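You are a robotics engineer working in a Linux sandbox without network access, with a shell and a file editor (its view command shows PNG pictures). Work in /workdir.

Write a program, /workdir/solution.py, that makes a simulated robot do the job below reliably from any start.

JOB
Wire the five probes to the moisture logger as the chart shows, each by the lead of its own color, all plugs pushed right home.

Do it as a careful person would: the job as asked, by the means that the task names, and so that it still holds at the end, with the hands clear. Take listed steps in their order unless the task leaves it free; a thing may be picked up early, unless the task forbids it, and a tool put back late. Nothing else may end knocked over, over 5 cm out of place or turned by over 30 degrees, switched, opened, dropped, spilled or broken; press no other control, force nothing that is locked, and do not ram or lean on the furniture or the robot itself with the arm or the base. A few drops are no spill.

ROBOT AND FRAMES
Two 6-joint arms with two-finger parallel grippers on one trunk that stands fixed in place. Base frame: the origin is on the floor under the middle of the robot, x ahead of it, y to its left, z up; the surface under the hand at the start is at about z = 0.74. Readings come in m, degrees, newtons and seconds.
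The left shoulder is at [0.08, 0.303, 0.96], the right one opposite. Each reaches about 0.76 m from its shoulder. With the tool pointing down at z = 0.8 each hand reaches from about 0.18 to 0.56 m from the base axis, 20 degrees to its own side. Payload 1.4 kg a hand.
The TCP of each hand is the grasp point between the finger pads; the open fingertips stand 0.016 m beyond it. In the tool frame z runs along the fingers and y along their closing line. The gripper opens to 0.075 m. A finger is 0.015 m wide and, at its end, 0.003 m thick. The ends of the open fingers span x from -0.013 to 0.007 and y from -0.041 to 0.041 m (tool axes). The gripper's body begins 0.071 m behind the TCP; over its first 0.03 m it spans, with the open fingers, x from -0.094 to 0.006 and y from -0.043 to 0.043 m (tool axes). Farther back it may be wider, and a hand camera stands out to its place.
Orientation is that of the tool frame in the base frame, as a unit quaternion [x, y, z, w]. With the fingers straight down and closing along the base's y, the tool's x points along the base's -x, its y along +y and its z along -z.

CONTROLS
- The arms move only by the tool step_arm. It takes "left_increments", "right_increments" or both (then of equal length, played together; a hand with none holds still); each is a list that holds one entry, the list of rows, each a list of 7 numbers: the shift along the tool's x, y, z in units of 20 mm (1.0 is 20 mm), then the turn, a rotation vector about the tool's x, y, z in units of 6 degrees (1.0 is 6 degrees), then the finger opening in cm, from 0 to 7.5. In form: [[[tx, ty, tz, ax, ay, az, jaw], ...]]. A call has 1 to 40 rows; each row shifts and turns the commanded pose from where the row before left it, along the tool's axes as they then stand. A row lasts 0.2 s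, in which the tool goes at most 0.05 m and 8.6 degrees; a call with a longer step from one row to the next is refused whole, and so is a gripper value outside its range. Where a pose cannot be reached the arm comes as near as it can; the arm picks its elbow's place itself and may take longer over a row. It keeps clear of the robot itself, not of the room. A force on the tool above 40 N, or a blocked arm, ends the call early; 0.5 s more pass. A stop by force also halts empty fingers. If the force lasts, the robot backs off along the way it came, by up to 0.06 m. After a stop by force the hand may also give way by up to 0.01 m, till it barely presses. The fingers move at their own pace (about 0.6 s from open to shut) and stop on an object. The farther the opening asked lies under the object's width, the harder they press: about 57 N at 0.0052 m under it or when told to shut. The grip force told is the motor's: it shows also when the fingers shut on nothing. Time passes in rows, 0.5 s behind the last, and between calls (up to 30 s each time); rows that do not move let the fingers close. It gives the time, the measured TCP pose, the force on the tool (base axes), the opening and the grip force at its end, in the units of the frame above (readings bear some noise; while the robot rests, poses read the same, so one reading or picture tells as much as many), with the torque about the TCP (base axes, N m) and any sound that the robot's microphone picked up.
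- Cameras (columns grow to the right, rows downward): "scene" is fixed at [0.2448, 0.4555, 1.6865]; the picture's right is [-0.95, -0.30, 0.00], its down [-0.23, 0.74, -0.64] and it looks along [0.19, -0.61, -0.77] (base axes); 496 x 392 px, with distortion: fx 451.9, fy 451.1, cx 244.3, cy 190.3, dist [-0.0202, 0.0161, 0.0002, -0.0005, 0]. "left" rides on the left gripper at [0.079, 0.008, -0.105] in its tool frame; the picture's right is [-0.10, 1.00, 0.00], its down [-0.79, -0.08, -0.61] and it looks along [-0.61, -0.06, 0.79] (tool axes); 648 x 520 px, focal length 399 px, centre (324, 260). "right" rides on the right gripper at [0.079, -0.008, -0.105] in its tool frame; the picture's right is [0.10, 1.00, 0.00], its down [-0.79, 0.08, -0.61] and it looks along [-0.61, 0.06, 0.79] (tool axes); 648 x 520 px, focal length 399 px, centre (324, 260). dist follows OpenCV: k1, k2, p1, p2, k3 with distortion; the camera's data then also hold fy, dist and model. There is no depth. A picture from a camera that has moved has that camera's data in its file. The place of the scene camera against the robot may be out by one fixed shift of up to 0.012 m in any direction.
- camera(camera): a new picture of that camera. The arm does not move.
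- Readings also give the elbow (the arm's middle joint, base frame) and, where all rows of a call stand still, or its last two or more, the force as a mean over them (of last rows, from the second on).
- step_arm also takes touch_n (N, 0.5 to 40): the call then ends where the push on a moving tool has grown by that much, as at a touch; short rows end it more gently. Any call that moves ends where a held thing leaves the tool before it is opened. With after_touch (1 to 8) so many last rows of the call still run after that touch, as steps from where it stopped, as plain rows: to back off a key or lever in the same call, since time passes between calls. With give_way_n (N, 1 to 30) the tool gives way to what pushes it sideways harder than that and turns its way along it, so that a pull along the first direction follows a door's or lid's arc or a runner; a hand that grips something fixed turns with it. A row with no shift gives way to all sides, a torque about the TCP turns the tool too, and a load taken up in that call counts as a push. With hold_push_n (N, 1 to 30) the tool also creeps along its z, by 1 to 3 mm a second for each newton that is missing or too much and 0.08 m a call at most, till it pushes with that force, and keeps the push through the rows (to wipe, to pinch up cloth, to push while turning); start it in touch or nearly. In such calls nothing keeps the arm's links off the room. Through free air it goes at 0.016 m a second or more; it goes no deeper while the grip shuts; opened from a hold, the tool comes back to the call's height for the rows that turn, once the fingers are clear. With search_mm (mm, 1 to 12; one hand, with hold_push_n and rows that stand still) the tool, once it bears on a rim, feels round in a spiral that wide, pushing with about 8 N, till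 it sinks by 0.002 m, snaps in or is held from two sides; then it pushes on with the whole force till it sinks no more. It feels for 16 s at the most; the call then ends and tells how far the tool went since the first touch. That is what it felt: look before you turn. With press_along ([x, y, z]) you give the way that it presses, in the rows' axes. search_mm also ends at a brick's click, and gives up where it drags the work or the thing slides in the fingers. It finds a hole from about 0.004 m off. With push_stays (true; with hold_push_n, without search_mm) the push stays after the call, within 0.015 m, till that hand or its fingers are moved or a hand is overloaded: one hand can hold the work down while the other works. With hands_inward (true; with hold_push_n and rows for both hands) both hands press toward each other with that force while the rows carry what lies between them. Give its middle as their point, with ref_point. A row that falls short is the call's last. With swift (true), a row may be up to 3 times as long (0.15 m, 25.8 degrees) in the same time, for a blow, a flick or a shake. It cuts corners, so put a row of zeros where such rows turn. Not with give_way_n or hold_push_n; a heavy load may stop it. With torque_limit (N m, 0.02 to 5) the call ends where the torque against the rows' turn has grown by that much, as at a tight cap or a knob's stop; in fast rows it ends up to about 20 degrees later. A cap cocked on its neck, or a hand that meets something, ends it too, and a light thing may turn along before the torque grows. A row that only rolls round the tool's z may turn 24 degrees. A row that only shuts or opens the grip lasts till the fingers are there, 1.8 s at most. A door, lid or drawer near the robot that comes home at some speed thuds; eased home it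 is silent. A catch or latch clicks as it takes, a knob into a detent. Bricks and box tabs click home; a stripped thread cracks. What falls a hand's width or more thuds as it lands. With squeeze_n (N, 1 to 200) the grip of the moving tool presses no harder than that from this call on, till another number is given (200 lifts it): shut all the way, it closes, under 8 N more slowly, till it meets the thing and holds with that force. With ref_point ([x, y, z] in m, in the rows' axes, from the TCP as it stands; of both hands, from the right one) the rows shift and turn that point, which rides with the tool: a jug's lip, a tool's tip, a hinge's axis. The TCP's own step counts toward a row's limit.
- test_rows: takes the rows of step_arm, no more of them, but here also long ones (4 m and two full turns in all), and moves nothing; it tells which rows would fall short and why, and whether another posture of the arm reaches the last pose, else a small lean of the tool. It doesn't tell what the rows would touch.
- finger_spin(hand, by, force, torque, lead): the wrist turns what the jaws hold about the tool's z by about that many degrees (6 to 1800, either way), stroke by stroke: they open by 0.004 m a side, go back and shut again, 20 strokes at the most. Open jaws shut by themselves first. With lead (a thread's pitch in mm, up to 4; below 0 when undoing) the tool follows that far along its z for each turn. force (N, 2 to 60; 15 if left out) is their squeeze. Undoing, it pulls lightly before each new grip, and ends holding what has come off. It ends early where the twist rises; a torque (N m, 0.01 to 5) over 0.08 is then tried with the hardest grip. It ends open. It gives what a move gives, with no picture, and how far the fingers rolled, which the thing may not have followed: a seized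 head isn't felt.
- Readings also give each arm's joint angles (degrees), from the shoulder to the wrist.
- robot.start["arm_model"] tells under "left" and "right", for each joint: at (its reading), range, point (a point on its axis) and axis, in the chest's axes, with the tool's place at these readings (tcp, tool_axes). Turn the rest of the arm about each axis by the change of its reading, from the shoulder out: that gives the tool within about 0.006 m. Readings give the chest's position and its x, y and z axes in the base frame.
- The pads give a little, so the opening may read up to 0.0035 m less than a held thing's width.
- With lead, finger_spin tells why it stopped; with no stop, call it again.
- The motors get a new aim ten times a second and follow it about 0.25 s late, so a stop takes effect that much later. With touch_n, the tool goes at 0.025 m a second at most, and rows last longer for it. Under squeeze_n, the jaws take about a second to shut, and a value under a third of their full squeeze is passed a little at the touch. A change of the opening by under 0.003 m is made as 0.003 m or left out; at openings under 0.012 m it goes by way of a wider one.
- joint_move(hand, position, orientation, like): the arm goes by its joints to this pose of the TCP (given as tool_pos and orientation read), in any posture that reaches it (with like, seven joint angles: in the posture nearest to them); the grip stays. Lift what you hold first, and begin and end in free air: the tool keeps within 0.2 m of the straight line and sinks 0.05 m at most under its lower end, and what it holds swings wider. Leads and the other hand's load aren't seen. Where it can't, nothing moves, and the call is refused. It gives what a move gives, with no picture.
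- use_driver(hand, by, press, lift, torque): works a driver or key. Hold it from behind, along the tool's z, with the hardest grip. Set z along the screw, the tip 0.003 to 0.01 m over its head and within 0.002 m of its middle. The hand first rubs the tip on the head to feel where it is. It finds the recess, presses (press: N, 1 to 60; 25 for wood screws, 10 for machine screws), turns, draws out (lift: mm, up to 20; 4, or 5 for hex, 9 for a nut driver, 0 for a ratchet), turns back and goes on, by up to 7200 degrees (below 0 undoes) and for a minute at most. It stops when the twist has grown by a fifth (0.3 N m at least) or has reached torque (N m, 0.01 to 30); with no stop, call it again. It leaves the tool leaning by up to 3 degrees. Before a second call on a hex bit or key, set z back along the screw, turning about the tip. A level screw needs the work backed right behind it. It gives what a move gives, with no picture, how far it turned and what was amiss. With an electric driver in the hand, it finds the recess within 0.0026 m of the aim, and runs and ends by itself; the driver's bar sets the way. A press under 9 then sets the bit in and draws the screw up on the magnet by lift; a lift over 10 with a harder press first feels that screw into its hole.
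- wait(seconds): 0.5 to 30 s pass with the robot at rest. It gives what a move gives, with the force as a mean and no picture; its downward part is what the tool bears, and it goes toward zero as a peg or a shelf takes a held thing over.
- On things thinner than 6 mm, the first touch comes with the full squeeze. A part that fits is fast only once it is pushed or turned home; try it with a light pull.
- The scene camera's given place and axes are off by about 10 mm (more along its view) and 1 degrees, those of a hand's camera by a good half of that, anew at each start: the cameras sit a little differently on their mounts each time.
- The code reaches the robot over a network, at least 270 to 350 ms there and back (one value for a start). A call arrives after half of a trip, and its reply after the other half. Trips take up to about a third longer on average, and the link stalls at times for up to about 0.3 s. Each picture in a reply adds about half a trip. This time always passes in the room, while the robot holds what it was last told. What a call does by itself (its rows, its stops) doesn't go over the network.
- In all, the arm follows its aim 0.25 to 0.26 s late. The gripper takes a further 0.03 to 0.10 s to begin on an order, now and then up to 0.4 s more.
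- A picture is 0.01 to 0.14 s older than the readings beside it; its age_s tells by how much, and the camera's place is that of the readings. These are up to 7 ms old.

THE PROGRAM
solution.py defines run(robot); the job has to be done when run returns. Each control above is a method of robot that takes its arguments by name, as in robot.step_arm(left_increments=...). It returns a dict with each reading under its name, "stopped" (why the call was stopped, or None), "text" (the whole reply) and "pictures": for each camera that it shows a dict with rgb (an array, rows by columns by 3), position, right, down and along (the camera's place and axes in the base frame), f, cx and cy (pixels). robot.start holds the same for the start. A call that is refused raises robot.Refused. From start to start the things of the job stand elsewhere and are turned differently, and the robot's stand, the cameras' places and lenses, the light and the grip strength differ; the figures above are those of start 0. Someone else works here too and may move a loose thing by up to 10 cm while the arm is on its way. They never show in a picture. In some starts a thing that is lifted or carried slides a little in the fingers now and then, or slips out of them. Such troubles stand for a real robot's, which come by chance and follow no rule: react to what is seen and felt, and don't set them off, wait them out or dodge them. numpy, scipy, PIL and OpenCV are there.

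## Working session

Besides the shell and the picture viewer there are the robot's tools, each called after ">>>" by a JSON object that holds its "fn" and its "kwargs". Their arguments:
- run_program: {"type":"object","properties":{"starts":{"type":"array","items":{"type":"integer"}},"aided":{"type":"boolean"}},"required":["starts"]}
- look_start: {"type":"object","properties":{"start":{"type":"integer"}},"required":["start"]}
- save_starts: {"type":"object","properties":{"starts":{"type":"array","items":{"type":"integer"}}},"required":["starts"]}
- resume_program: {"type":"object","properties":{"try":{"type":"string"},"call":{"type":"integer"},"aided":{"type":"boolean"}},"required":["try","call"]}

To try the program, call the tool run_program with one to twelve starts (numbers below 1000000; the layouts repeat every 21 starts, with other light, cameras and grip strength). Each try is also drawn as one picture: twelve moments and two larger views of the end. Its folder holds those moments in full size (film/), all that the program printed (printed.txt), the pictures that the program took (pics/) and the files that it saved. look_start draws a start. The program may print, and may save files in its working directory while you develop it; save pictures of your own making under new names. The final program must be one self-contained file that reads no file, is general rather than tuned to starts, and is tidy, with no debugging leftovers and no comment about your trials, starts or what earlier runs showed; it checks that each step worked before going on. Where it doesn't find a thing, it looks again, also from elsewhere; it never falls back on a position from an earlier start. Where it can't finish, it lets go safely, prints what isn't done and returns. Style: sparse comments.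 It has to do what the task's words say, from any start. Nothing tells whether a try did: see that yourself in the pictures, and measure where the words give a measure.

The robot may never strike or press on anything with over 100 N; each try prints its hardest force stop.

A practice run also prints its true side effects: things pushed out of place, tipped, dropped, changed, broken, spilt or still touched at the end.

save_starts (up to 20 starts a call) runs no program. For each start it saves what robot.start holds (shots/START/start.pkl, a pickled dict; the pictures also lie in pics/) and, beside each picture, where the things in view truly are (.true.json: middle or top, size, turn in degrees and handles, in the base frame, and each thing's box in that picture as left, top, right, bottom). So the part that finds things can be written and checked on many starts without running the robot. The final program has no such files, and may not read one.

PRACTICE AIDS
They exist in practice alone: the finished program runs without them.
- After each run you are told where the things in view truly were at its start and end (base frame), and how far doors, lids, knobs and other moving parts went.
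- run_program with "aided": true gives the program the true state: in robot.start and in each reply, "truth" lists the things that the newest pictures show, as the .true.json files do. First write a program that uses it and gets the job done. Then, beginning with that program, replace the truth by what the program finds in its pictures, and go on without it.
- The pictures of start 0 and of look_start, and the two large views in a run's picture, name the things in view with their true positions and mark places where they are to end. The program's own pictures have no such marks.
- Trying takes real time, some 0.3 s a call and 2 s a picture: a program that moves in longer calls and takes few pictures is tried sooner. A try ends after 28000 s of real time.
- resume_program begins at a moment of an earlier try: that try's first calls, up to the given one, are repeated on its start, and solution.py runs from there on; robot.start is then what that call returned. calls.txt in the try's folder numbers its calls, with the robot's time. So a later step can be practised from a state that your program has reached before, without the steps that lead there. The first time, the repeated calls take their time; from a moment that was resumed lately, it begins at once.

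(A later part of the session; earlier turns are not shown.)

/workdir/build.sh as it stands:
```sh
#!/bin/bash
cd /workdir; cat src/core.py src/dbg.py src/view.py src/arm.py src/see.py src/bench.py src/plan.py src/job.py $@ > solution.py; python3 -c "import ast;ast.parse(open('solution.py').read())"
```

```bash
cd /workdir && sed -n 231,400p src/plan.py; sed -n 1,230p src/job.py
```

```text
    return costs


def spot_costs(bench, colour, lines, seats):
    """How bad a place the start of each line is for the pin of a plug."""
    tips, outs, beds = lines[:, 0], (lines[:, 1] - lines[:, 0]) / LANE_STEP, (lines[:, :2] + lines[:, 1:3]) / 2
    costs = pick_costs(tips + LEVER * outs + PLUG_RADIUS * UP, -outs, seats)
    costs += 300 * shortfall(bench.footing(beds).min(axis=1), 0.06)
    costs += 400 * shortfall(bench.lead_room(colour, beds).min(axis=1), 0.035)
    return costs + 30 * lengths(flat(tips - bench.hole(colour, "port"))) + 15 * lengths(flat(tips - bench.hole(colour, "probe")))


def resting_pose(arm, bench, line, plug):
    """The pose and the roll that put a held plug, or else a cord, down at the start of a line; None if there are none."""
    out = unit(line[1] - line[0])
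    toward = np.cross(UP, out) * np.sign(out[1]) if plug is None else -out * np.sign(plug[1][0])
    place = line[0] + (LEVER if plug is None else norm(plug[0] - PINCH)) * out + 0.02 * UP
    roll = roll_to(arm, place, toward)
    p, R = hanging_pose(arm, place, roll)
    if plug is not None:
        ends = np.array([plug[0], plug[0] - 0.014 * plug[1], plug[0] - 0.045 * plug[1], [0, 0, 0.016]]) @ R[2]
        p[2] = TABLE - np.min(ends - [0, 0.005, 0.005, 0.001])
    if (norm(flat(p - place)) < 0.005 and R[:, 0] @ toward > 0.7 and arm.margin(np.array([p, p + 0.08 * UP]), R).min() > 2
            and hand_room(bench, hand_at(p, R, 0.024)) > 0.004):
        return (p, R), roll
    return None


def plan_place(arm, bench, colour, plug, seats):
    """The best way to put the loose plug of a lead down beside the logger, its cord running back to the seated one."""
    lines = lanes(bench, 0.125, (0.08, 0.11, 0.14, 0.18, 0.22, 0.26), range(-180, 180, 20))
    back = flat(bench.anchor(colour) - lines[:, 1])
    bend = np.arccos(np.clip(np.sum(back * (lines[:, 1] - lines[:, 0]), axis=1) / lengths(back) / LANE_STEP, -1, 1))
    costs = spot_costs(bench, colour, lines, seats) + 60 * shortfall(bench.mapped(bench.ground, lines[:, 3:]).min(axis=1), 0.11)
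    costs += bench.tug(colour, lines[:, 2]) + 80 * shortfall(lengths(back), 0.23) + 3 * bend ** 2
    best = Lay(np.inf)
    for k in np.argsort(costs)[:400]:
        if costs[k] >= best.cost:
            break
        rest = resting_pose(arm, bench, lines[k], plug)
        if rest and costs[k] + 30 * (1 + rest[0][1][2, 2]) < best.cost:
            best = Lay(costs[k] + 30 * (1 + rest[0][1][2, 2]), [rest[0]], rest[1], lines[k, :2])
    return best


def plan_lay(arm, bench, colour, plug, seats):
    """The best way to lay out a whole lead that hangs by one plug, or else by its cord, along the table's front."""
    lines = lanes(bench, LEAD_LENGTH, (0.04, 0.06, 0.09), (-12, 0, 12), (0.2, 0.26, 0.32, 0.38, 0.44))
    slopes = lines + np.outer(LANE_STEP * np.arange(lines.shape[1]) - 0.045, UP)
    costs = spot_costs(bench, colour, lines, seats) + overreach(arm, slopes).max(axis=1) / 2
    for weight, room, wanted in ((300, bench.mapped(bench.ground, lines), 0.08), (200, bench.clearance(lines[:, 3:]), 0.04),
                                 (200, bench.lead_room(colour, lines), 0.04)):
        costs += weight * shortfall(room.min(axis=1), wanted + 0.03 * (plug is None))
    for k in np.argsort(costs)[:200]:
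        rest = resting_pose(arm, bench, lines[k], plug)
        if rest:
            pose, roll = rest
            poses = [hanging_pose(arm, p, roll) if plug is None else dangling(arm, p, roll, plug) for p in slopes[k, :3:-1]]
            return Lay(costs[k], poses + [pose], roll, lines[k])
    return Lay(np.inf)


def beds(bench, colour, end, seats, reach=0.27):
    """Lines round one hole of a lead on which its other plug may come to rest: their costs, points and ways out."""
    outs = circle(1.0, 180)
    lines = at_height(bench.hole(colour, end), TABLE) + reach * np.linspace(1, 1.55, 6)[:, None] * outs[:, None]
    room = np.minimum(bench.clearance(lines), bench.mapped(bench.ground, lines) - 0.02)
    costs = 300 * shortfall(room.min(axis=1), 0.08) + 400 * shortfall(bench.lead_room(colour, lines).min(axis=1), 0.04)
    costs += 50 * np.maximum(lines[:, 3, 0] - bench.logger[0] - 0.05, 0) + pick_costs(lines[:, 1] + PLUG_RADIUS * UP, outs, seats)
    costs += sum(1.5 * (outs @ unit(flat(bench.hole(*key) - bench.hole(colour, end))) > 0.9) for key in bench.seated)
    return costs + 5 * lengths(flat(lines[:, 3] - bench.hole(colour, other(end)))), lines, outs


def plan_trail(arm, bench, colour, end, plug, seats):
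    """The best way to bring a lead that hangs by one plug down to that plug's hole, the rest trailing on the table."""
    costs, lines, outs = beds(bench, colour, end, seats)
    costs += overreach(arm, lines[:, -1] + 0.45 * UP)
    k, hole = costs.argmin(), bench.hole(colour, end)
    roll = roll_to(arm, hole, -outs[k])
    poses = [dangling(arm, p, roll, plug) for p in np.linspace(lines[k, -1] + 0.45 * UP, hole + 0.12 * UP, 14)]
    return Lay(costs[k], poses, roll, lines[k])


def plan_haul(arm, bench, colour, way, side):
    """The way to pull a plug that hangs over the table's rim up onto it, with the cord held so far from the seated plug."""
    anchor, back = bench.anchor(colour), np.cross(UP, bench.boxes()[0][1])
    roll = roll_to(arm, anchor + way * back, side * back)
    poses = [hanging_pose(arm, anchor + (way - 0.005) * (np.cos(a) * back + np.sin(a) * UP), roll) for a in (0.7, 0.5, 0.35, 0.2)]
    poses[1:] = [pose for pose in poses[1:] if hand_room(bench, hand_at(*pose, 0.024)) > 0.01]
    return Lay(30 * (1 + poses[-1][1][2, 2]), poses, roll, np.tile(anchor - 0.06 * back, (4, 1)))


def plan_draw(arm, bench, colour, end, way, side, seats):
    """The best way to lay out the loose plug of a lead whose other plug is in, with the cord held so far from that.

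    The loose end leaves the fingers on that side of the tool's x. A long loose end trails, and its plug lands nearer.
    """
    if way < 0.21:
        return plan_haul(arm, bench, colour, way, side)
    best, foot = Lay(np.inf), at_height(bench.anchor(colour), TABLE)
    reach = np.interp(way, [0.24, 0.31], [0.12, 0.27])
    for cost, line, out in sorted(zip(*beds(bench, colour, other(end), seats, reach)), key=lambda bed: bed[0])[:40]:
        place = foot + (way - np.interp(way, [0.24, 0.31], [0.05, 0.11])) * out + 0.035 * UP
        roll = roll_to(arm, place, side * out)
        p, R = hanging_pose(arm, place, roll)
        while hand_room(bench, hand_at(p, R, 0.024)) < 0.01:
            p = p + 0.01 * UP
        cost += 100 * norm(p - place) + 30 * (1 + R[2, 2])
        if cost < best.cost:
            best = Lay(cost, [hanging_pose(arm, foot + (way - 0.06) * out + 0.15 * UP, roll), (p, R)], roll, line)
    return best


def cord_rods(bench, cord, axes, way, others, best_way):
    """Where a traced cord may be pinched: level rods that point along it, their costs, and the way to each."""
    offsets, further = cord - cord[:, None], way - way[:, None]
    near = lengths(offsets) < 0.02
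    sense = np.sum(near * further * np.sum(offsets * axes[:, None], axis=2), axis=1)
    level = flat(axes) * np.where(sense < 0, -1, 1)[:, None]
    room = np.minimum(bench.clearance(cord), cord[:, 2] - TABLE)
    centres = cord - np.outer(np.minimum(room - CORD_RADIUS, 0.012), UP)
    costs = 80 * abs(way - best_way) + 100 * shortfall(way, best_way - 0.1) + 15 * axes[:, 2] ** 2 + 15 * np.any(near & (abs(further) > 0.06), axis=1)
    costs += 1500 * shortfall(distances(centres, others), 0.025) + 3 * (centres[:, 2] > TABLE + 0.008)
    some = np.unique(np.rint(cord / 0.015), axis=0, return_index=True)[1]
    return (centres[some], level[some] / lengths(level[some])[:, None], costs[some]), way[some]


def sliding_poses(arm, bench, tips):
    """The cost and the poses that lead the shut fingertips through these points, leaning no more than they must."""
    leans, best = np.arange(0, 46, 3), (np.inf, None)
    for roll in np.radians([-100, -60, 0, 60, 100]):
        poses = []
        for tip in tips:
            inward = unit(arm.base - flat(tip))
            R = turns(np.cross(UP, inward), np.radians(leans)) @ frame(-UP, turn(UP * roll) @ inward)
            p = tip - R @ FINGERTIPS.mean(axis=0)
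            reached = np.minimum(arm.margin(p, R), arm.margin(p + 0.03 * UP, R)) > 4
            if reached.any():
                poses.append((p[reached.argmax()], R[reached.argmax()]))
        if len(poses) == len(tips):
            room = min(hand_room(bench, hand_at(p, R, 0.0)) for p, R in poses)
            cost = 20 * (1 + poses[0][1][2, 2]) + 400 * max(0.015 - room, 0)
            if room > 0.005 and cost < best[0]:
                best = cost, poses
    return best


def plan_drag(arm, bench, cord, axes, way):
    """The best way to hook a cord with the shut fingers and to drag it over the table to where it can be grasped."""
    def trouble(points):
        return 150 * np.maximum(lengths(flat(points - arm.base)) - 0.52, 0) + 200 * shortfall(bench.footing(points), 0.06)

    some = np.unique(np.rint(cord / 0.02), axis=0, return_index=True)[1]
    some = some[(cord[some, 2] < TABLE + 0.008) & (abs(way[some] - way.max() / 2) < way.max() / 2 - 0.03)]
    node, angle, length = np.reshape(list(itertools.product(some, range(24), (0.05, 0.08, 0.11))), (-1, 3)).T
    points, toward = at_height(cord[node.astype(int)], TABLE + 0.002), circle(1.0, 24)[angle.astype(int)]
    square = abs(np.cross(axes[node.astype(int)], toward)[:, 2])
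    paths = np.linspace(points - toward * 0.02 / np.maximum(square, 0.7)[:, None], points + toward * length[:, None], 6, axis=1)
    costs = trouble(paths[:, -1]) + 10 * (1 - square) + sum(5 * (lengths(points - place) < 0.03) for place in bench.tried)
    possible = (square > 0.7) & (bench.footing(paths).min(axis=1) > 0.018) & (trouble(paths[:, -1]) < trouble(points) - 4)
    best = Lay(np.inf)
    for k, in batches(costs, possible, 1):
        cost, poses = sliding_poses(arm, bench, paths[k]) if costs[k] < best.cost else (np.inf, None)
        if costs[k] + cost < best.cost:
            best = Lay(costs[k] + cost, poses, None, np.array([points[k], paths[k, -1]]))
    return best


class Unfinished(Exception):
    pass


class Job:
    def __init__(self, robot):
        self.robot = robot
        self.arms = [Arm(robot, side) for side in ("left", "right")]
        self.bench = Bench()
        self.busy = None

    def park(self, arm):
        outward = heading(60 * arm.sign)
        p = arm.base + 0.3 * outward + 1.05 * UP
        arm.travel(p, arm.upright(p, -outward, 25))

    def use(self, arm):
        if self.busy not in (None, arm):
            self.park(self.busy)
            arm.settle()
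        self.busy = arm
        return arm

    def nearest(self, point):
        return min(self.arms, key=lambda arm: norm(arm.base - flat(point)) - 0.06 * (arm is self.busy))

    def glance(self, target, distance=0.3, roll=0, arm=None):
        """A picture from above the target, or None if no arm gets there."""
        arm = arm or self.nearest(target)
        inward = unit(arm.base - flat(target))
        for lean, extra in sorted(itertools.product(range(0, 55, 6), range(-100, 101, 20)),
                                  key=lambda c: c[0] + abs(c[1]) / 2):
            R = arm.upright(target, turn(UP * np.radians(roll + extra)) @ inward, lean)
            eye, axes = arm.eye(np.zeros(3), R)
            sight = axes @ unit([0, -0.3, 1])
            p = target - sight * max(distance, (0.9 + eye[2] - target[2]) / max(-sight[2], 0.3)) - eye
            if arm.margin(p, R) > 4:
                arm.jaw = 7.5
                self.use(arm).travel(p, R)
                return arm.look()
        return None

    def survey(self):
        """Find the logger, the probes, the table's rim and the leads, and calibrate both arms on the way."""
        bench, sights, tips = self.bench, [], []

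        def note(view):
            if view is not None:
                sights.append((view, find_rings(view), find_sockets(view), []))

        self.use(self.arms[1])
        for arm in self.arms:
            for bearing, radius, lean in ((50, 0.3, 3), (30, 0.42, 10), (0, 0.42, 10), (0, 0.23, 0),
                                          (-40, 0.29, 3), (-32, 0.42, 10)):
                outward = heading(bearing * arm.sign)
                p = arm.base + radius * outward + UP
                self.use(arm).travel(p, arm.upright(p, -outward, lean))
                note(arm.look())
        for attempt in range(6):
            points = max((view.on_plane(rings, PORT_Z) for view, rings, *_ in sights[::-1]),
                         key=lambda points: len(points) + 10 * (row_of_ports(points) is not None))
            if row_of_ports(points) is not None:
                bench.set_ports(points[row_of_ports(points)])
                break
            if len(points):
                note(self.glance(np.median(points, axis=0), 0.36, (0, 40, -40)[attempt % 3]))
        else:
            raise Unfinished("the logger was not found")
        ports = bench.ports()
        main = self.nearest(ports[2])
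        for arm in sorted(self.arms, key=lambda arm: arm is main):
            if arm is main:
                shots = [(ports[0], 0.24, 70), (ports[1], 0.22, 10), (ports[2] + [0.06, 0, 0], 0.32, 0),
                         (ports[3], 0.22, -20), (ports[4], 0.24, -75)]
            else:
                end = ports[0 if arm.sign > 0 else 4]
                shots = [(end + [0.05, 0, 0], 0.3, 50), (end, 0.28, 0), (end + [0.1, 0.1 * arm.sign, 0], 0.28, -60)]
            for shot in [(ports[2] + [0.1, 0.48 * arm.sign, 0], 0.38, 0)] + shots:
                note(self.glance(*shot, arm))
            own = [view for view, *_ in sights if view.arm is arm]
            pixels = find_fingertips(own)
            if pixels is not None:
                tips.append((own[0], pixels))
        for roll, aside in itertools.product((40, -40, 0), (0, -0.28, 0.28)):
            if bench.guess_sockets(sights):
                break
            note(self.glance(ports[2] + [0.12, aside, 0], 0.26, roll))
        else:
            raise Unfinished("not every probe was found")
        for loose in (True, False):
            bench.calibrate(self.arms, tips, sights, loose)
        views = [view for view, *_ in sights]
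        bench.map_table(views)
        for colour in COLOURS:
            bench.plugs[colour] = merge_plugs(views, colour, bench)
            for view, _, _, plugs in sights:
                plugs += [(colour, view.project(centre)) for centre, *_ in find_plugs(view, colour, bench)]
        bench.calibrate(self.arms, tips, sights, False)
        bench.map_table(views)
        lid = bench.lid()
        bench.lid_pattern = pattern(max(views, key=lambda view: view.shows(lid).mean() - norm(view.origin - ports[2]) / 2), lid)
        for colour in COLOURS:
            bench.plugs[colour] = merge_plugs(views, colour, bench)
            bench.cords[colour] = trace_cord(find_cord(views, colour, bench, TABLE + 0.009, 0.6), None)[0]
            bench.places[colour] = [centre for centre, _ in bench.plugs[colour]] or list(bench.cords[colour][::50])
        for view in views:
            bench.note(view)
        self.study_chart(main)

    def study_chart(self, arm):
        for aside, lean in itertools.product((0, 0.15, -0.15, 0.3, -0.3), (38, 46)):
            outward = unit(flat(self.bench.ports()[2]) + [0.4, aside, 0] - arm.base)
            p = arm.base + 0.36 * outward + 1.05 * UP
            arm.jaw = 0
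            self.use(arm).travel(p, arm.upright(p, -outward, lean))
            self.bench.wiring = read_chart(arm.look())
            if self.bench.wiring:
                return
        raise Unfinished("the chart could not be read")

    def inspect(self, target, distance=0.3, rolls=(0,)):
        views = list(filter(None, (self.glance(target, distance, roll) for roll in rolls)))
        for view in views:
            self.bench.note(view)
        return views

    def spot_plugs(self, colour, views):
        bench = self.bench
        bench.plugs[colour] = merge_plugs(views, colour, bench)[:2 if bench.anchor(colour) is None else 1]
        bench.places[colour] = [centre for centre, _ in bench.plugs[colour]] or bench.places[colour]
        log('located', colour, *[str(c * 1000) + str(a[:2] * 100) for c, a in bench.plugs[colour]], len(views), 'views', views and true_all(views[0], colour, self))
        return views

    def locate(self, colour):
        """Look for the loose plugs of a lead where they are expected."""
        views = []
        for target in self.bench.places[colour]:
            if not any(self.bench.shown(view, target + circle(0.04, 8)).mean() > 0.7 for view in views):
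                views += self.inspect(target)
        return self.spot_plugs(colour, views)

    def traced(self, colour, views):
        """A cord's points, directions and ways; a loose lead is first taken to lie flat on the table."""
        anchor = self.bench.anchor(colour)
        for top, least in ((TABLE + 0.009, 0.6), (0.93, 1.0))[anchor is not None:]:
            cord, axes, way = trace_cord(find_cord(views, colour, self.bench, top, least), anchor)
            if way.max(initial=0) > 0.25:
                break
        return cord, axes, way

    def search(self, colour):
        """Follow the cord of a lead in pictures from three sides: from where it is expected, else all over the table."""
        bench, views, visited = self.bench, [], []
        anchor, known, middle = bench.anchor(colour), bench.places[colour], at_height(bench.ports()[2], TABLE)
        if anchor is None:
            grid = [middle + [x, y, 0] for x in (0, 0.27) for y in np.arange(-0.5, 0.51, 0.25)]
            targets = known + sorted(grid, key=lambda place: norm(place - (known + [middle])[0]))
        else:
            targets = [anchor + 0.25 * (place - anchor) for place in known[:1]] + [anchor] + known + list(anchor + circle(0.15, 4))
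        while targets and (anchor is None or len(views) < 9):
            target = targets.pop(0)
            if distances(flat(target), visited) < 0.08:
                continue
            visited.append(flat(target))
            first = self.inspect(target, 0.38)
            if first and cord_mask(first[0], colour).sum() > 150:
                views = views[-6:] + first + self.inspect(target, 0.38, (80, -80))
                cord, _, way = self.traced(colour, views)
                log('  traced', colour, [view.n for view in views], len(way), way.max(initial=0).round(2))
                if len(way) and (way.max() > 0.25 if anchor is None else
                                 way.max() > 0.38 or bench.mapped(bench.ground, cord[way.argmax()]) < 0.008):
                    break
                targets[:0] = cord[np.argsort(way)[-1:]]
        return self.spot_plugs(colour, views)

    def seat_costs(self, colour, end):
        """For each arm: the cost of plugging into that hole, and the best angle between the plug and the fingers."""
        hole = self.bench.hole(colour, end)
        return {arm: min((plan_seat(arm, self.bench, hole, held_at(angle - 4), heading(0))[0] + (angle - 19) ** 2 / 30, angle)
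                         for angle in range(22, 44, 3)) for arm in self.arms}

    def seats(self, colour, end):
        """For each arm: the usual cost of standing a plug up and plugging it into that hole."""
        hole = self.bench.hole(colour, end)
        return {arm: cost + (plan_pivot(arm, self.bench, colour, 78, goal, hole)[0] if cost < np.inf else 0)
                for arm, (cost, goal) in self.seat_costs(colour, end).items()}

    def plan_plugging(self, colour, end):
        """The best way to pick up a plug of a lead and to stand it up for that hole: extra cost, grasp and angle."""
        bench, best = self.bench, (np.inf, None, None)
        usual = min(*self.seats(colour, end).values(), 30)
        for arm, (seat, goal) in self.seat_costs(colour, end).items():
            for centre, axis in bench.plugs[colour]:
                grasp = plan_grasp(arm, bench, one_rod(centre, axis), PLUG, PIN_FIRST_ANGLES)
                cost = seat + grasp.cost - usual
                if cost < best[0]:
                    cost += plan_pivot(arm, bench, colour, angle_of(gripped(grasp)), goal, centre)[0]
                    log('    option', arm.side, centre * 1000, 'seat', round(seat, 1), goal, 'grasp', round(grasp.cost, 1), 'usual', round(usual, 1), 'extra', round(cost, 1))
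                    if cost < best[0]:
                        best = cost, grasp, goal
        return best

    def plan_put_down(self, arm, colour, end, plug):
        plan = plan_lay if self.bench.anchor(colour) is None else plan_place
        return plan(arm, self.bench, colour, plug, self.seats(colour, end))

    def plan_by_plug(self, colour, end):
        """The best grasp of a plug or its neck for moving a lead."""
        best = np.inf, Grasp(np.inf)
        kinds = (PLUG, PLUG_ANGLES), (NECK, NECK_ANGLES)
        for kind, arm, (centre, axis) in itertools.product(kinds, self.arms, self.bench.plugs[colour]):
            grasp = plan_grasp(arm, self.bench, one_rod(centre, axis), *kind)
            if grasp.cost < best[0]:
                cost = grasp.cost + self.plan_put_down(arm, colour, end, gripped(grasp)).cost
                log('  by plug', arm.side, centre * 1000, *np.round([grasp.cost, cost], 1))
                if cost < best[0]:
                    best = cost, grasp
        return best[1]

    def plan_by_cord(self, colour, end, views, traced):
        """The best grasp of the cord for moving a lead, the way along the cord to it, and how to lay the lead out."""
        bench, anchor, best = self.bench, self.bench.anchor(colour), (np.inf, Grasp(np.inf), None, None)
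        others = [find_cord(views, c, bench) for c in COLOURS if c != colour]
        rods, ways = cord_rods(bench, *traced, others, traced[2].max() / 2 if anchor is None else 0.34)
        for arm in self.arms:
            grasp = plan_grasp(arm, bench, rods, CORD, CORD_ANGLES)
            if grasp.arm:
                lay = (self.plan_put_down(arm, colour, end, None) if anchor is None else
```

```bash
cd /workdir && sed -n 231,690p src/job.py
```

```text
                       plan_draw(arm, bench, colour, end, ways[grasp.which], np.sign(grasp.tilt[0, 0]), self.seats(colour, end)))
                log('  by cord', arm.side, grasp.centre * 1000, *np.round([grasp.cost, lay.cost, ways[grasp.which]], 2))
                if grasp.cost + lay.cost < best[0]:
                    best = grasp.cost + lay.cost, grasp, ways[grasp.which], lay
        return best[1:]

    def sight_rod(self, view, colour, grasp, cord):
        """The middle and the axis of the plug or the piece of cord that is about to be grasped, or None."""
        if grasp.part is CORD:
            across = np.cross(UP, grasp.axis)
            shift = cord_shift(view, colour, grasp.centre + cord, across)
            return None if shift is None else (grasp.centre + shift * across, grasp.axis)
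        seen = [plug[:2] for plug in find_plugs(view, colour, self.bench)
                if plug[1] @ grasp.axis > 0.7 and norm(plug[0] - grasp.centre) < 0.02]
        return min(seen, key=lambda plug: norm(plug[0] - grasp.centre), default=None)

    def approach(self, grasp, colour):
        """Come down over a plug or a cord, looking at it twice. Gives the grasp as it then stands, or None."""
        bench, arm, cord = self.bench, self.use(grasp.arm), self.bench.cords[colour] - grasp.centre
        spot = grasp.centre - grasp.part.setback * grasp.axis
        doubts, tries = (sum(norm(place - spot) < 0.015 for place in places) for places in (bench.doubted, bench.tried))
        arm.settle()
        for gap, go in ((HOVER, arm.travel), (0.024, arm.move)):
            p, R = grasp_pose(grasp.centre, grasp.axis, grasp.part, grasp.tilt)
            arm.jaw = 100 * grasp.opening
            go(p - gap * R[:, 2], R)
            view = arm.look()
            seen = self.sight_rod(view, colour, grasp, cord[lengths(cord - 0.006 * UP) < 0.02])
            log('  seen', view.n, seen and ((seen[0] - grasp.centre) * 1000, seen[1][:2] * 100))
            if seen:
                grasp = grasp._replace(centre=seen[0], axis=seen[1])
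            if gap == HOVER and not (seen or doubts) and view.shows(grasp.centre + np.outer([-0.022, 0, 0.022], grasp.axis)).all():
                bench.doubted.append(spot)
                return None
            if gap == HOVER and grasp.part is PLUG and tries < 2 and crowding(view, grasp.centre, grasp.axis) > 0.16:
                log('! crowded')
                bench.tried.append(spot)
                return None
            if arm.margin(*grasp_pose(grasp.centre, grasp.axis, grasp.part, grasp.tilt)) < -1:
                alike = grasp.angles[np.cos(np.radians(grasp.angles[:, 0])) * grasp.tilt[0, 0] > 0]
                grasp = plan_grasp(arm, bench, one_rod(grasp.centre, grasp.axis), grasp.part, alike)
                log('! replan', round(grasp.cost, 1))
                if grasp.arm is None:
                    bench.tried.append(spot)
                    return None
        return grasp

    def pinch(self, grasp):
        """Set the fingers down round a part of a lead, shut them and lift it. False if they then hold nothing."""
        arm, part = grasp.arm, grasp.part
        p, R = grasp_pose(grasp.centre, grasp.axis, part, grasp.tilt)
        p = p + (0.008 * abs(grasp.tilt[0, 1]) - 0.002) * grasp.axis * (part is PLUG)
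        # A leaning hand shuts toward its lower finger, which stays where it stands on the table.
        p = p + R[:, 1] * np.clip(0.9 * R[2, 1], -0.5, 0.5) * min(grasp.opening / 2 - part.radius, 0.009)
        arm.move(p - 0.014 * R[:, 2], R, rest=1)
        if norm(np.cross(arm.pose()[0] - p, R[:, 2])) > 0.002:
            arm.inch(arm.joints(p - 0.012 * R[:, 2], R) - arm.q - arm.slack, 2)
        arm.move(p - 0.004 * UP, R, 0.006)
        if arm.pose()[0][2] < p[2] - 0.002:
            arm.move(p - 0.01 * UP, R, 0.006, 1)
        for _ in range(3 if grasp.centre[2] < TABLE + 0.008 else 0):
            if arm.rise(-0.004 - 0.004 * (abs(R[2, 1]) > 0.2)) > -0.002:
                break
        log('  off', R.T @ (arm.pose()[0] - p) * 1000)
        if abs(R[2, 1]) > 0.1 and part is not PLUG:
            arm.grip(1.25, squeeze_n=20)
            arm.rise(-0.006)
            log('  off2', R.T @ (arm.pose()[0] - p) * 1000, arm.look().n)
        arm.grip(0, squeeze_n=20)
        arm.grip(0, 2, squeeze_n=part.squeeze)
        log('  off3', R.T @ (arm.pose()[0] - p) * 1000)
        if arm.holds(part):
            arm.move(p - (HOVER if part is PLUG else 0.02) * R[:, 2], R, 0.015)
        log('  holds', arm.holds(part), arm.opening)
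        return arm.holds(part)

    def pick_up(self, planned, colour):
        """Take a lead by a plug or by its cord. Gives the grasp as it was made, or None."""
        log('grasp', planned.arm.side, planned.part.radius, planned.centre * 1000, 'cost', round(planned.cost, 1), Rot.from_matrix(planned.tilt).as_euler('ZXY', degrees=True), planned.opening)
        bench, grasp = self.bench, self.approach(planned, colour)
        if grasp and self.pinch(grasp):
            bench.expect(colour, *bench.places[colour])
            grasp.arm.tether = bench.anchor(colour)
            return grasp
        if grasp:
            bench.tried.append(planned.centre - planned.part.setback * planned.axis)
            self.let_go(grasp.arm)
        return None

    def let_go(self, arm):
        arm.held = arm.tether = None
        arm.grip(2.4)
        p, R = arm.pose()
        arm.move(p + 0.05 * UP, R, 0.012, 0)

    def lower(self, arm):
        """Bring what the arm may still hold down to just over whatever stands below it."""
        p, R = arm.pose()
        places = p - np.outer(np.arange(0, p[2] - TABLE - 0.045, 0.01), UP)
        if arm.holds() and len(places):
            free = (hand_room(self.bench, hand_at(places, R, 0.024)) > 0.03) & (arm.margin(places, R) > 0)
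            arm.move(places[max(np.cumprod(free).sum() - 1, 0)], R, 0.015)

    def leave(self, arm, colour, places):
        """Let go of a lead, which is to lie at these places, or else somewhere under the hand."""
        if places is None:
            self.lower(arm)
        self.bench.expect(colour, *([arm.tip()] + self.bench.places[colour][:2] if places is None else places))
        self.let_go(arm)

    def convey(self, arm, *stages):
        """Follow lists of poses one after the other. False as soon as the lead is lost."""
        for poses in stages:
            arm.follow([pose for a, b in zip([arm.pose()] + poses, poses) for pose in arm.line(a, b, 0.022)], 4)
            if not arm.holds():
                log('! LOST')
                return False
        return True

    def hoist(self, arm, lay):
        """Lift a loose lead till it hangs clear of everything, swing it over and let it down."""
        p, first = arm.pose()[0] + 0.08 * UP, lay.poses[0][0]
        top, over = (hanging_pose(arm, at_height(point, HOIST_Z), lay.roll)[0] for point in (p, first))
        log('hoist', lay.line[0] * 1000, lay.line[-1] * 1000, round(lay.cost, 1), np.degrees([roll_of(arm), lay.roll]))
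        return self.convey(arm, glide(arm, (p, roll_of(arm)), (at_height(p, HOIST_Z), lay.roll), 16),
                           glide(arm, (top, lay.roll), (over, lay.roll), int(8 + 45 * norm(over - top))),
                           glide(arm, (over, lay.roll), (first, lay.roll), 8), lay.poses)

    def draw_out(self, arm, anchor, way, lay):
        """Lift the held cord round its seated plug, neither taut nor slack, and lay the loose plug down."""
        reach, dome = min(way, 0.55 * way + 0.1), []
        ends = (np.r_[arm.pose()[0], roll_of(arm)], np.r_[lay.poses[0][0], lay.roll])
        for *point, roll in np.linspace(*ends, 24):
            offset = flat(point - anchor)
            offset *= min(0.8 * reach / max(norm(offset), 0.01), 1)
            dome.append(hanging_pose(arm, anchor + offset + np.sqrt(reach ** 2 - offset @ offset) * UP, roll))
        log('draw', lay.line[3] * 1000, round(lay.cost, 1), np.degrees([ends[0][3], lay.roll]))
        return self.convey(arm, dome, lay.poses)

    def put_down(self, arm, colour, end, plug):
        """Lay the plug that the arm may still hold beside the logger."""
        lay = self.plan_put_down(arm, colour, end, plug) if arm.holds() else Lay(np.inf)
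        log('put down', round(lay.cost, 1), lay.poses and (lay.line[0] * 1000, (lay.line[0] - lay.line[1])[:2] * 4000))
        done = False
        if lay.poses and self.bench.anchor(colour) is None:
            done = self.hoist(arm, lay)
        elif lay.poses:
            (p, R), = lay.poses
            done = (arm.travel(p + lay.line[1] - lay.line[0] + 0.06 * UP, R) and arm.move(p + 0.02 * UP, R, rest=0)
                    and arm.move(p, R, 0.008))
        self.leave(arm, colour, lay.line[1:2] if done else None)

    def move_by_plug(self, colour, end, planned):
        grasp = self.pick_up(planned, colour)
        if grasp:
            self.put_down(grasp.arm, colour, end, gripped(grasp))

    def move_by_cord(self, colour, planned, way, lay):
        arm, anchor = planned.arm, self.bench.anchor(colour)
        if not self.pick_up(planned, colour):
            return
        if anchor is None:
            self.leave(arm, colour, lay.line[[9, 14]] if self.hoist(arm, lay) else None)
        else:
            self.leave(arm, colour, lay.line[3:4] if self.draw_out(arm, anchor, way, lay) else None)

    def drag(self, arm, lay):
        """Set the shut fingertips down behind a cord and draw them over the table."""
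        log('drag', arm.side, lay.line * 1000, round(lay.cost, 1), 'lean', np.degrees(np.arccos(-lay.poses[0][1][2, 2])).round())
        p, R = lay.poses[0]
        self.bench.tried.append(lay.line[0])
        self.use(arm).settle()
        arm.jaw = 2.4
        if not arm.travel(p + 0.03 * UP, R):
            return
        arm.grip(0, 2)
        log("  look", arm.look().n)
        arm.move(p + 0.002 * UP, R, 0.008)
        for _ in range(6):
            if arm.rise(-0.004) > -0.002:
                break
        sink = (arm.pose()[0][2] - p[2] - 0.01) * UP
        arm.follow([pose for (a, A), (b, B) in zip(lay.poses, lay.poses[1:]) for pose in arm.line((a + sink, A), (b + sink, B), 0.007)])
        log("  look", arm.look().n)
        p, R = arm.pose()
        arm.move(p + 0.04 * UP, R, 0.012, 0)

    def sight_plug(self, arm, colour):
        """How the plug sits in the fingers, looked at from more than one place if need be; None if it is gone."""
        for _ in range(3):
            if not arm.holds(PLUG):
                break
            plug = find_held(arm.look(), colour)
            if plug is not None:
                return plug
            p, R = arm.pose()
            arm.move(p + 0.03 * UP + 0.03 * unit(arm.base - flat(p)), R)
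        return None

    def lever(self, arm, wall, held, goal, lever):
        """One stroke against a wall with the plug held loosely. Gives the pose at its end, or None."""
        inward, shares = wall[1], np.linspace(0, 1, 13)
        p, R = pivot_path(wall, held, goal, shares, lever)
        go = arm.move if norm(arm.pose()[0] - p[0]) < 0.1 else arm.travel
        if not (go(p[0] - 0.02 * inward + 0.06 * UP, R[0]) and arm.move(p[0] - 0.012 * inward, R[0], 0.015, 0)):
            return None
        arm.grip(0, 2, squeeze_n=1)
        # The arm yields like a spring, so it is aimed beyond the path by as much as it falls short.
        beyond, step = 0.002, 0.008
        for stage in (np.arange(7), np.arange(7, 13), [12, 12], [12, 12], [12, 12]):
            lead = beyond + step * np.minimum(np.arange(1, len(stage) + 1) / 2, 1)
            if not (arm.follow(list(zip(p[stage] + np.outer(lead, inward), R[stage]))) and arm.holds(PLUG)):
                break
            end, k, beyond = arm.pose(), stage[-1], lead[-1]
            step = np.clip((p[k] - end[0] + (R[k] - end[1]) @ PINCH) @ inward, -0.006, 0.006)
            log('  stage', np.round([1000 * beyond, 1000 * step, np.degrees(np.arcsin(-end[1][:, 2] @ inward))], 1))
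            if k == 12 and step < 0.0015:
                break
        end = arm.pose()
        arm.move(end[0] - 0.01 * inward, end[1], 0.01, 0)
        arm.grip(0, 2, squeeze_n=200)
        arm.move(end[0] - 0.03 * inward + 0.065 * UP, end[1])
        return end

    def stand_up(self, arm, colour, held, goal):
        """Lever the plug against a wall until it points nearly along the fingers."""
        plug, wall, deeper = find_held(arm.look(), colour, held - 8, held + 8) or held_at(held), None, 0
        for stroke in range(4):
            last, wall = wall, plan_pivot(arm, self.bench, colour, held, goal, arm.pose()[0])[1]
            if wall is None or not arm.holds(PLUG):
                break
            deeper *= last is not None and norm(flat(wall[0] - last[0])) < 0.04
            log('wall', wall[0] * 1000, wall[1][:2] * 100, wall[2], 'goal', goal, 'deeper', round(deeper * 1000, 1))
            end = self.lever(arm, (wall[0] + deeper * wall[1], *wall[1:]), held, goal, norm(plug[0] - PINCH))
            plug = self.sight_plug(arm, colour)
            if plug is None or angle_of(plug) < goal + 7 + 2 * stroke:
                break
            held = angle_of(plug) + 4
            if end is None or stroke > 0:
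                self.bench.stalled.append(wall[0])
            if end is not None:
                deeper = np.clip((end[0] + end[1] @ plug[0] - wall[0]) @ wall[1] + PIN_RADIUS, -0.004, 0.03)
        arm.held = plug
        return plug is not None and 3 < angle_of(plug) < 46

    def sight_hole(self, arm, colour, end, trail, used):
        """Hold the plug upright over its hole. Gives the hole's place and the pattern round it, or None."""
        bench = self.bench
        for attempt in range(3):
            hole = bench.hole(colour, end)
            cost, R = plan_seat(arm, bench, hole, arm.held, trail, used)
            if cost == np.inf or not arm.travel(hole + 0.026 * UP - R @ arm.held[0], R):
                break
            view, angle = arm.look(), angle_of(arm.held)
            bench.note(view)
            plug = find_held(view, colour, -10, 54)
            if plug is not None and plug[2] > arm.held[2] - 0.3:
                arm.held = plug
            if abs(angle_of(arm.held) - angle) > 2.5 and not attempt:
                continue
            seen = find_hole(view, hole, 0.012) if norm(bench.hole(colour, end) - hole) < 0.008 else None
            log('  hole', view.n, None if seen is None else (seen - hole) * 1000, 'seat', round(cost, 1), 'roll', np.degrees(roll_of(arm)).round(), true_held(view, colour))
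            if seen is not None:
                return seen, hole_pattern(view, seen, 0.018, 0.002 + (PORT_RADIUS if end == "port" else SOCKET_RADIUS))
            arm.move(hole + 0.12 * UP - R @ arm.held[0], R)
            bench.note(arm.look())
            if norm(bench.hole(colour, end) - hole) < 0.004:
                break
        return None

    def insert(self, arm, colour, hole, patch):
        """Set the pin down, see how far off the hole it is and set it down again, till it sinks in; then push it home."""
        R = arm.pose()[1]
        away = unit(flat(hole - arm.eye(*arm.pose())[0]))
        aside = np.cross(UP, away)

        def offset():
            view = arm.look()
            score, shift = match(hole_pattern(view, hole, 0.028), patch)
            miss = view.on_plane(view.project(arm.tip()), hole[2]) - hole - 0.0003 * np.r_[shift, 0]
            log('  offset', view.n, np.array([miss @ away, miss @ aside]) * 1000, 'score', round(float(score), 2), 'shift', shift * 0.3, 'tip', (arm.tip() - hole) * 1000, true_held(view, colour))
            return miss

        arc, target = arm.jacobian()[:, 1], hole + 0.003 * away + 0.002 * aside
        arm.move(target + 0.01 * arc / arc[2] - R @ arm.held[0], R, 0.008)
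        arm.snapped, level, near = False, None, 0
        for _ in range(7):
            if not arm.holds(PLUG):
                return False
            if level:
                arm.steer(target)
            arm.touch_down(level or hole[2], bool(level))
            miss, z = offset(), arm.tip()[2]
            level = z if level is None or abs(z - level - 0.001) < 0.003 or z > level else level
            if abs(miss @ aside) < 0.0025 and miss @ away < 0.0025:
                if 0.0006 < norm(miss) < 0.0025:
                    arm.press(-4 * UP - 2 * unit(miss))
                arm.press(-12 * UP, 3)
                log('  pressed', round((arm.tip()[2] - level) * 1000, 1))
                if arm.snapped or (arm.tip()[2] < level - 0.0035 and offset() @ away < -0.003):
                    return self.push_home(arm, hole, away, level)
                arm.press(-UP, 2)
                miss = offset()
                if arm.tip()[2] < level - 0.0015 and miss @ away < -0.0025:
                    return self.push_home(arm, hole, away, level)
                near += norm(miss) < 0.0012
            target = arm.tip() - miss + 0.0004 * min(near, 4) * turn(UP * 2.4 * near) @ away
            arm.rise(level + 0.005 - arm.tip()[2] + 0.01 * (miss @ away < -0.006))
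        return False

    def push_home(self, arm, hole, away, level):
        """Push ever harder, rocking the plug, until it snaps in. Where it sticks part way, grip it anew."""
        pivot, aside = hole - 0.004 * UP, np.cross(UP, away)
        rocks = ((21, -3, 0), (25, -3, 0), (25, -6, 0), (25, 0, 0), (25, 3, 0), (25, -9, 0), (25, -4, 4), (25, -4, -4),
                 (25, -12, 0), (29, -6, 0), (33, -3, 0), (36, 0, 0))
        for _ in range(3):
            for force in (16, 21):
                if not arm.snapped:
                    arm.press(-force * UP, 2)
                    log('  push', force, 0, 0, arm.snapped)
            p, R = arm.pose()
            for force, a, b in rocks:
                if arm.snapped or not arm.holds(PLUG):
                    break
                tilt = turn(np.radians(a) * aside + np.radians(b) * away)
                arm.press(-force * UP, 2, arm.joints(pivot + tilt @ (p - pivot), tilt @ R))
                log('  push', force, a, b, arm.snapped)
            arm.press(0 * UP, 2)
            log('  pushed', arm.snapped, 'depth', round((level - arm.tip()[2]) * 1000, 1))
            if arm.snapped or arm.tip()[2] > level - 0.005 or not arm.holds(PLUG):
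                break
            arm.grip(1.9, 2)
            arm.grip(0, 3)
        return arm.snapped

    def seat(self, arm, colour, end, trail):
        """Insert the held plug; if that fails, see anew how it sits in the fingers and try from another side."""
        used = []
        while len(used) < 4 and arm.holds(PLUG):
            sighted = self.sight_hole(arm, colour, end, trail, used)
            used.append(arm.pose()[1][:, 0])
            if sighted is None:
                continue
            if self.insert(arm, colour, *sighted):
                return True
            p, R = arm.pose()
            arm.move(p + 0.03 * UP, R, 0.006, 0)
            plug = self.sight_plug(arm, colour)
            if plug is None or not 3 < angle_of(plug) < 46:
                break
            arm.held = plug
        return False

    def plug_in(self, colour, end, planned, goal):
        arm, bench, grasp = planned.arm, self.bench, self.pick_up(planned, colour)
        if grasp is None:
            return
        trail, places = heading(0), []
        ready = self.stand_up(arm, colour, angle_of(gripped(grasp)), goal)
        if ready and bench.anchor(colour) is None:
            lay = plan_trail(arm, bench, colour, end, arm.held, self.seats(colour, other(end)))
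            trail, places = unit(lay.line[1] - lay.line[0]), [lay.line[3]]
            ready = self.hoist(arm, lay)
        if ready and self.seat(arm, colour, end, trail):
            bench.seated.add((colour, end))
            bench.tried, bench.doubted, bench.stalled = [], [], []
            log('SEATED', colour, end)
            self.leave(arm, colour, places)
        else:
            log('FAILED', colour, end)
            self.put_down(arm, colour, end, arm.held or gripped(grasp))
            self.inspect(bench.ports()[2])

    def advance(self, colour, end, limit):
        """Plug in if the cost of that is under the limit; else bring the lead to a better place and return False."""
        bench = self.bench
        for look in (self.locate, self.search):
            views = look(colour)
            cost, grasp, goal = self.plan_plugging(colour, end)
            log('plan', colour, end, round(cost, 1))
            if cost < limit:
                self.plug_in(colour, end, grasp, goal)
                return True
            grasp = self.plan_by_plug(colour, end)
            if grasp.cost < 18:
                self.move_by_plug(colour, end, grasp)
                return False
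        traced, cord, drags = self.traced(colour, views), Grasp(np.inf), []
        if len(traced[0]):
            bench.cords[colour] = traced[0]
            cord, way, lay = self.plan_by_cord(colour, end, views, traced)
            if bench.anchor(colour) is None and min(cord.cost + 4, grasp.cost) > 22:
                drags = [(arm, drag) for arm in self.arms for drag in [plan_drag(arm, bench, *traced)] if drag.poses]
        if drags:
            self.drag(*min(drags, key=lambda drag: drag[1].cost))
        elif cord.cost + 4 < grasp.cost:
            self.move_by_cord(colour, cord, way, lay)
        elif grasp.arm:
            self.move_by_plug(colour, end, grasp)
        return False

    def open_ends(self, colour):
        return [end for end in ENDS if (colour, end) not in self.bench.seated]

    def wire(self, colour):
        moves = 0
        for _ in range(10):
            if not self.open_ends(colour) or moves > 6:
                break
            checkpoint(self)
            try:
                moves = 0 if self.advance(colour, self.open_ends(colour)[0], 9 + 4 * moves) else moves + 1
            except (self.robot.Refused, ValueError) as trouble:
                log('! TROUBLE', __import__('traceback').format_exc())
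                print(f"A try at the {colour} lead was broken off: {trouble}")
                self.busy.settle()
                self.leave(self.busy, colour, None)
                moves += 1

    def order(self):
        """The leads that lie nearest come first, as their places are needed for laying out the others."""
        def rank(colour):
            depth = max((place[0] for place in self.bench.places[colour]), default=1)
            return 200 * depth + min(self.plan_plugging(colour, ENDS[0])[0], 20)

        return sorted((colour for colour in COLOURS if self.open_ends(colour)), key=rank)

    def verify(self):
        """Look over all the holes; one that is empty in two pictures has lost its plug."""
        bench, views = self.bench, []
        for hole in sorted((bench.hole(*key) for key in bench.seated), key=lambda hole: hole[1]):
            if sum(view.shows(hole + circle(0.02, 8)).all() and norm(view.origin - hole) < 0.4 for view in views) < 2:
                views += self.inspect(hole + [0, 0.06, 0], 0.3, (25, -25))
        for (colour, end), count in collections.Counter(key for view in views for key in bench.empty_holes(view)).items():
            log('! EMPTY', colour, end, count)
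            if count > 1:
                bench.seated.remove((colour, end))
                bench.expect(colour, bench.hole(colour, end))


def run(robot):
    job = Job(Spy(robot)) if not RESUME else restore(robot)
    try:
        if not job.bench.wiring:
            job.survey()
        for _ in range(3):
            for colour in job.order():
                job.wire(colour)
            job.verify()
            if not any(map(job.open_ends, COLOURS)):
                break
    except (Unfinished, robot.Refused) as trouble:
        print("Stopped early:", trouble)
    finally:
        dump(job)
    job.park(job.busy)
    for colour in COLOURS:
        for end in job.open_ends(colour):
            print(f"Not done: the {colour} lead is not in its {end}.")
```

```bash
cd /workdir && ./build.sh && cat dev.py t44.py dg.py nv.py ed.py; ls runs | tail -30; nproc
```

```text
import pickle,glob,time,sys,json,os
from mont import mont
OFFLINE=True
for _f in ('core','dbg','view','arm','see','bench','plan','job'): exec(compile(open(f'/workdir/src/{_f}.py').read(),f'/workdir/src/{_f}.py','exec'))
def bgr(v): return v.rgb[...,::-1].copy()
def dots(im,uv,c=(0,255,255),r=1):
    for p in np.reshape(uv,(-1,2)):
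        if np.all(np.abs(p)<3000): cv2.circle(im,(int(round(p[0]*8)),int(round(p[1]*8))),int(r*8),c,-1,cv2.LINE_AA,3)
class Fake:
    Refused=Exception
def load(run,only=None):
    run=run if run.startswith('runs') else 'runs/'+run
    S=pickle.load(open(run+'/state.pkl','rb')); r=Fake(); r.start=S['start']; job=Job(r)
    for a in job.arms:
        a.errors=np.r_[S['errors'][a.side],0,0,0][:15]; p,R=a.told; pic=r.start['pictures'][a.side]
        a.mount=S['mounts'][a.side] if 'mounts' in S else (R.T@(pic['position']-p),R.T@camera_axes(pic))
    job.bench.__dict__.update(S['bench']); views=[]
    files=sorted(glob.glob(run+'/pics/*.png'),key=lambda f:int(os.path.basename(f).split('_')[0])); files=[f for f in files if '/000_' not in f and 'scene' not in f]
    files=files[-len(S['views']):]
    for d,f in zip(S['views'],files):
        if only is not None and d['n'] not in only: continue
        a=job.arms[d['side']=='right']; a.opening=d['opening']; a.q=d['q']; a.held=d.get('held')
        v=View(dict(d['picture'],rgb=cv2.imread(f)[...,::-1]),a); v.n=d['n']; v.truth=d['truth']; v.file=f; views.append(v)
    return job,views
def load_rec(s):
    f=f'v/rec{s}.pkl'
    r=Fake(); r.start=pickle.load(open(f'shots/{s}/start.pkl','rb')); job=Job(r); views=[]
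    for k,e in enumerate(pickle.load(open(f'runs/012_start{s}/rec.pkl','rb'))):
        a=job.arms[e['side']=='right']; a.opening=e['opening']; v=View(e['pic'],a); v.n=k; v.truth=e['truth']; views.append(v)
    b=job.bench
    if not os.path.exists(f):
        sights=[(v,find_rings(v),find_sockets(v)) for v in views]
        for v,rings,_ in sights:
            P=v.on_plane(rings,PORT_Z); row=row_of_ports(P)
            if row is not None: b.set_ports(P[row])
        tips=[]
        for a in job.arms:
            own=[v for v in views[:12] if v.arm is a]; tips.append((own[0],find_fingertips(own)))
        b.guess_sockets(sights)
        for l in(True,False): b.calibrate(job.arms,tips,sights,l)
        pickle.dump((b.logger,b.sockets,[a.errors for a in job.arms]),open(f,'wb'))
    b.logger,b.sockets,E=pickle.load(open(f,'rb'))
    for a,e in zip(job.arms,E): a.errors=e
    for v in views: v.place()
    return job,views
def mosaic(job,V,z=0.743,cell=0.0015):
    y0=job.bench.logger[1]
    xs=np.arange(0.85,0.22,-cell); ys=np.arange(y0+0.62,y0-0.55,-cell)
    P=np.dstack(np.meshgrid(xs,ys,[z],indexing='ij')); best=np.zeros(P.shape[:2]); im=np.zeros(P.shape,np.uint8)
    for v in V:
        d=v.origin-P; w=d[...,2]/lengths(d)*v.shows(P); m=w>best; best[m]=w[m]; im[m]=sample(bgr(v),v.project(P))[m]
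    return im,lambda p:np.stack([(ys[0]-p[...,1])/cell,(xs[0]-p[...,0])/cell],-1)
BGR=dict(blue=(255,120,0),green=(0,255,0),yellow=(0,255,255),white=(255,255,255),red=(0,0,255))
def draw_bench(job,im,px):
    b=job.bench
    xs=np.arange(0.22,0.85,0.002); ys=np.arange(-1,1,0.002); P=np.dstack(np.meshgrid(xs,ys,[TABLE+0.02],indexing='ij'))
    dots(im,px(P[abs(b.clearance(P))<0.0008]),(255,0,255),0.5); dots(im,px(P[abs(b.mapped(b.ground,P))<0.0015]),(255,255,0),0.5)
def truth_job(s):
    r=Fake(); r.start=pickle.load(open(f'shots/{s}/start.pkl','rb')); job=Job(r); b=job.bench
    T={}
    for c in ('left','right','scene'):
        for t in json.load(open(f'shots/{s}/pics/000_{c}.true.json'))['things']: T[(t['name'],tuple(t['centre']))]=t
    T=list(T.values()); return job,T
from t36 import *
import dev
dev.log=lambda *a:None
ims=[]
def ang(g): return '%s%s'%(g.arm.side[0].upper(),np.round(Rot.from_matrix(g.tilt).as_euler('ZXY',degrees=True)).astype(int).tolist()) if g.arm else ''
for run in sys.argv[1:]:
    job,V=first(run); b=job.bench; b.tried=[]; b.doubted=[]
    im,px=mosaic(job,V); draw_bench(job,im,px); t=time.time(); order=job.order(); print('==',run,order,round(time.time()-t,1))
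    for c in order:
        t=time.time(); cost,g,goal=job.plan_plugging(c,'port'); t1=time.time()-t; line=f'{c[0]} {cost:.1f} {ang(g) if g else ""}'
        if cost>9:
            t=time.time(); g2=job.plan_by_plug(c,'port'); line+=f' | plug {g2.cost:.1f} {"NECK" if g2.part is NECK else ""}{ang(g2)} {time.time()-t:.1f}s'
            if g2.cost>18:
                tr=job.traced(c,V)
                if len(tr[0]):
                    dots(im,px(tr[0]),BGR[c],1)
                    rods,ways=cord_rods(b,*tr,[b.cords[o] for o in COLOURS if o!=c],tr[2].max()/2)
                    g3=min((plan_grasp(a,b,rods,CORD,CORD_ANGLES) for a in job.arms),key=lambda g:g.cost); line+=f' | cord {g3.cost:.1f} {ang(g3)}'
                    if g3.arm: dots(im,px(g3.centre),(0,0,0),4)
                    t=time.time()
                    for a in job.arms:
                        D=plan_drag(a,b,*tr)
                        if D.poses: line+=f' | drag {a.side} {D.cost:.1f} lean {np.degrees(np.arccos(-D.poses[0][1][2,2])):.0f}'; dots(im,px(np.linspace(*D.line,20)),(255,0,255),1.5)
                    line+=f' {time.time()-t:.1f}s'
        b.expect(c); b.seated|={(c,'port')}
        S=job.seats(c,'probe'); sc=job.seat_costs(c,'probe'); a=job.nearest(b.hole(c,'port')); lay=plan_trail(a,b,c,'port',held_at(22),S); dots(im,px(lay.line),BGR[c],3)
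        line+=' || '+' '.join(f'{a.side[0]}{v:.0f}/{sc[a][1]}' for a,v in S.items())+f' bed {lay.cost:.1f} {(lay.line[1][:2]*1000).round()}'
        print(line,f'{t1:.1f}s'); b.seated|={(c,'probe')}
    ims.append(im[40:400,40:760])
mont(ims,'v/a.png',2,0.9,sys.argv[1:])
import sys,re,glob
def nums(s): return [float(x) for x in re.findall(r'-?\d+\.?\d*(?:e-?\d+)?',s)]
for run in sys.argv[1:]:
  for d in sorted(glob.glob(f'runs/{run}*')) if not run[-1].isdigit() or '_' not in run else [f'runs/{run}']:
    print('==',d); line=''; off=0; pushes=[]
    for l in open(d+'/log.txt'):
        l=l.rstrip(); t=l.strip()
        if l.startswith('#'):
            if 'stopped' in l: line+=f' STOP@{l.split()[0][1:]}'
            elif 'reach' in l: line+=f' REACH@{l.split()[0][1:]}'
            continue
        if t.startswith('CHECKPOINT'):
            if line: print(line)
            line=t.split()[1]; off=0
        elif t.startswith('located'):
            a=t.split('TRUE')[0]; P=re.findall(r'\[([^\]]*)\]\[([^\]]*)\]',a)
            import math
            line+=' '+t.split()[1][0]+' '+''.join('(%d,%d>%d)'%(*nums(p)[:2],math.degrees(math.atan2(*nums(q)[::-1]))) for p,q in P)+'v'+re.search(r'(\d+) views',t).group(1)
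        elif t.startswith('plan'): line+=' '+t.split()[2]+':'+t.split()[3]
        elif t.startswith('grasp'): w=t.split(); line+=' G'+w[1][0].upper()+{'0.002':'c','0.003':'n'}.get(w[2],'')+'%s'%str([int(x) for x in nums(t.split('cost')[1])[1:4]]).replace(' ','')
        elif t.startswith(('off ','off2','off3')): line+='%s'%str([int(round(x)) for x in nums(t[4:])[:3]]).replace(' ','')
        elif t.startswith('holds False'): line+=' MISS'
        elif t.startswith('put down'): n=nums(t); line+=' put'+(str([int(x) for x in n[1:3]]).replace(' ','') if len(n)>2 else ' NONE')
        elif t.startswith('hoist'): line+=' HO'
        elif t.startswith('draw'): line+=' DRAW'
        elif t.startswith('drag'): line+=' DRAG'+str([int(x) for x in nums(t)[:6]]).replace(' ','')
        elif t.startswith('traced'): line+=' tr'+t.split()[-1]
        elif t.startswith('seen') and 'None' in t: line+=' unseen'
        elif t.startswith('wall'): line+=' W'
        elif t.startswith('stage'): line+='|%d'%nums(t)[0]
        elif t.startswith('held'): line+=' %d'%nums(t)[1]+('?' if 0<float(re.search(r'score (\S+)',t).group(1))<6.5 else '')
        elif t.startswith('not held'): line+=' notheld'
        elif t.startswith('hole'): line+=' H'+('-' if 'None' in t else ''); line+=('t'+re.search(r'tilt (\d+)',t).group(1) if 'tilt' in t else '')
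        elif t.startswith('offset'): line+='.'
        elif t.startswith('push '): line+='p'
        elif t.split()[0] in('SEATED','FAILED'): line+=' '+t.split()[0]
        elif t.startswith('SOCKET'): line+=' sock'
        elif t.startswith('LOGGER'): line+=' logger'
        elif t.startswith('!'): line+=' '+t
    print(line)
from dev import *
# nv.py run:n ... : the first picture at or after call n
ims=[];labels=[]
for a in sys.argv[1:]:
    if ':' not in a: continue
    run,ns=a.split(':'); run=run.replace('.','_start')
    N=[d['n'] for d in pickle.load(open(f'runs/{run}/state.pkl','rb'))['views']]
    want={min(n for n in N if n>=int(x)) for x in ns.split(',')}
    job,V=load(run,want)
    for v in V: ims.append(bgr(v)[:400,64:584]); labels.append(f'{run[9:]}:{v.n}')
mont(ims,'v/a.png',3,0.85,labels)
def sub(f,a,b,n=1):
    s=open(f'/workdir/src/{f}.py').read(); assert s.count(a)>=1,(f,a); open(f'/workdir/src/{f}.py','w').write(s.replace(a,b) if n==0 else s.replace(a,b,n))
def between(f,a,b,new):
    s=open(f'/workdir/src/{f}.py').read(); i=s.index(a); j=s.index(b,i) if b else len(s); open(f'/workdir/src/{f}.py','w').write(s[:i]+new+s[j:])
024_start5
024_start6
025_start14
025_start35
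025_start5
026_start0
026_start1
026_start10
026_start12
026_start15
026_start3
027_start1
028_start1
029_start1
030_start1
031_start1
032_start1
033_start1
034_start44
034_start47
034_start54
035_start47
036_start47
037_start47
038_start47
039_start47
040_start47
041_start47
042_start47
043_start47
2
```

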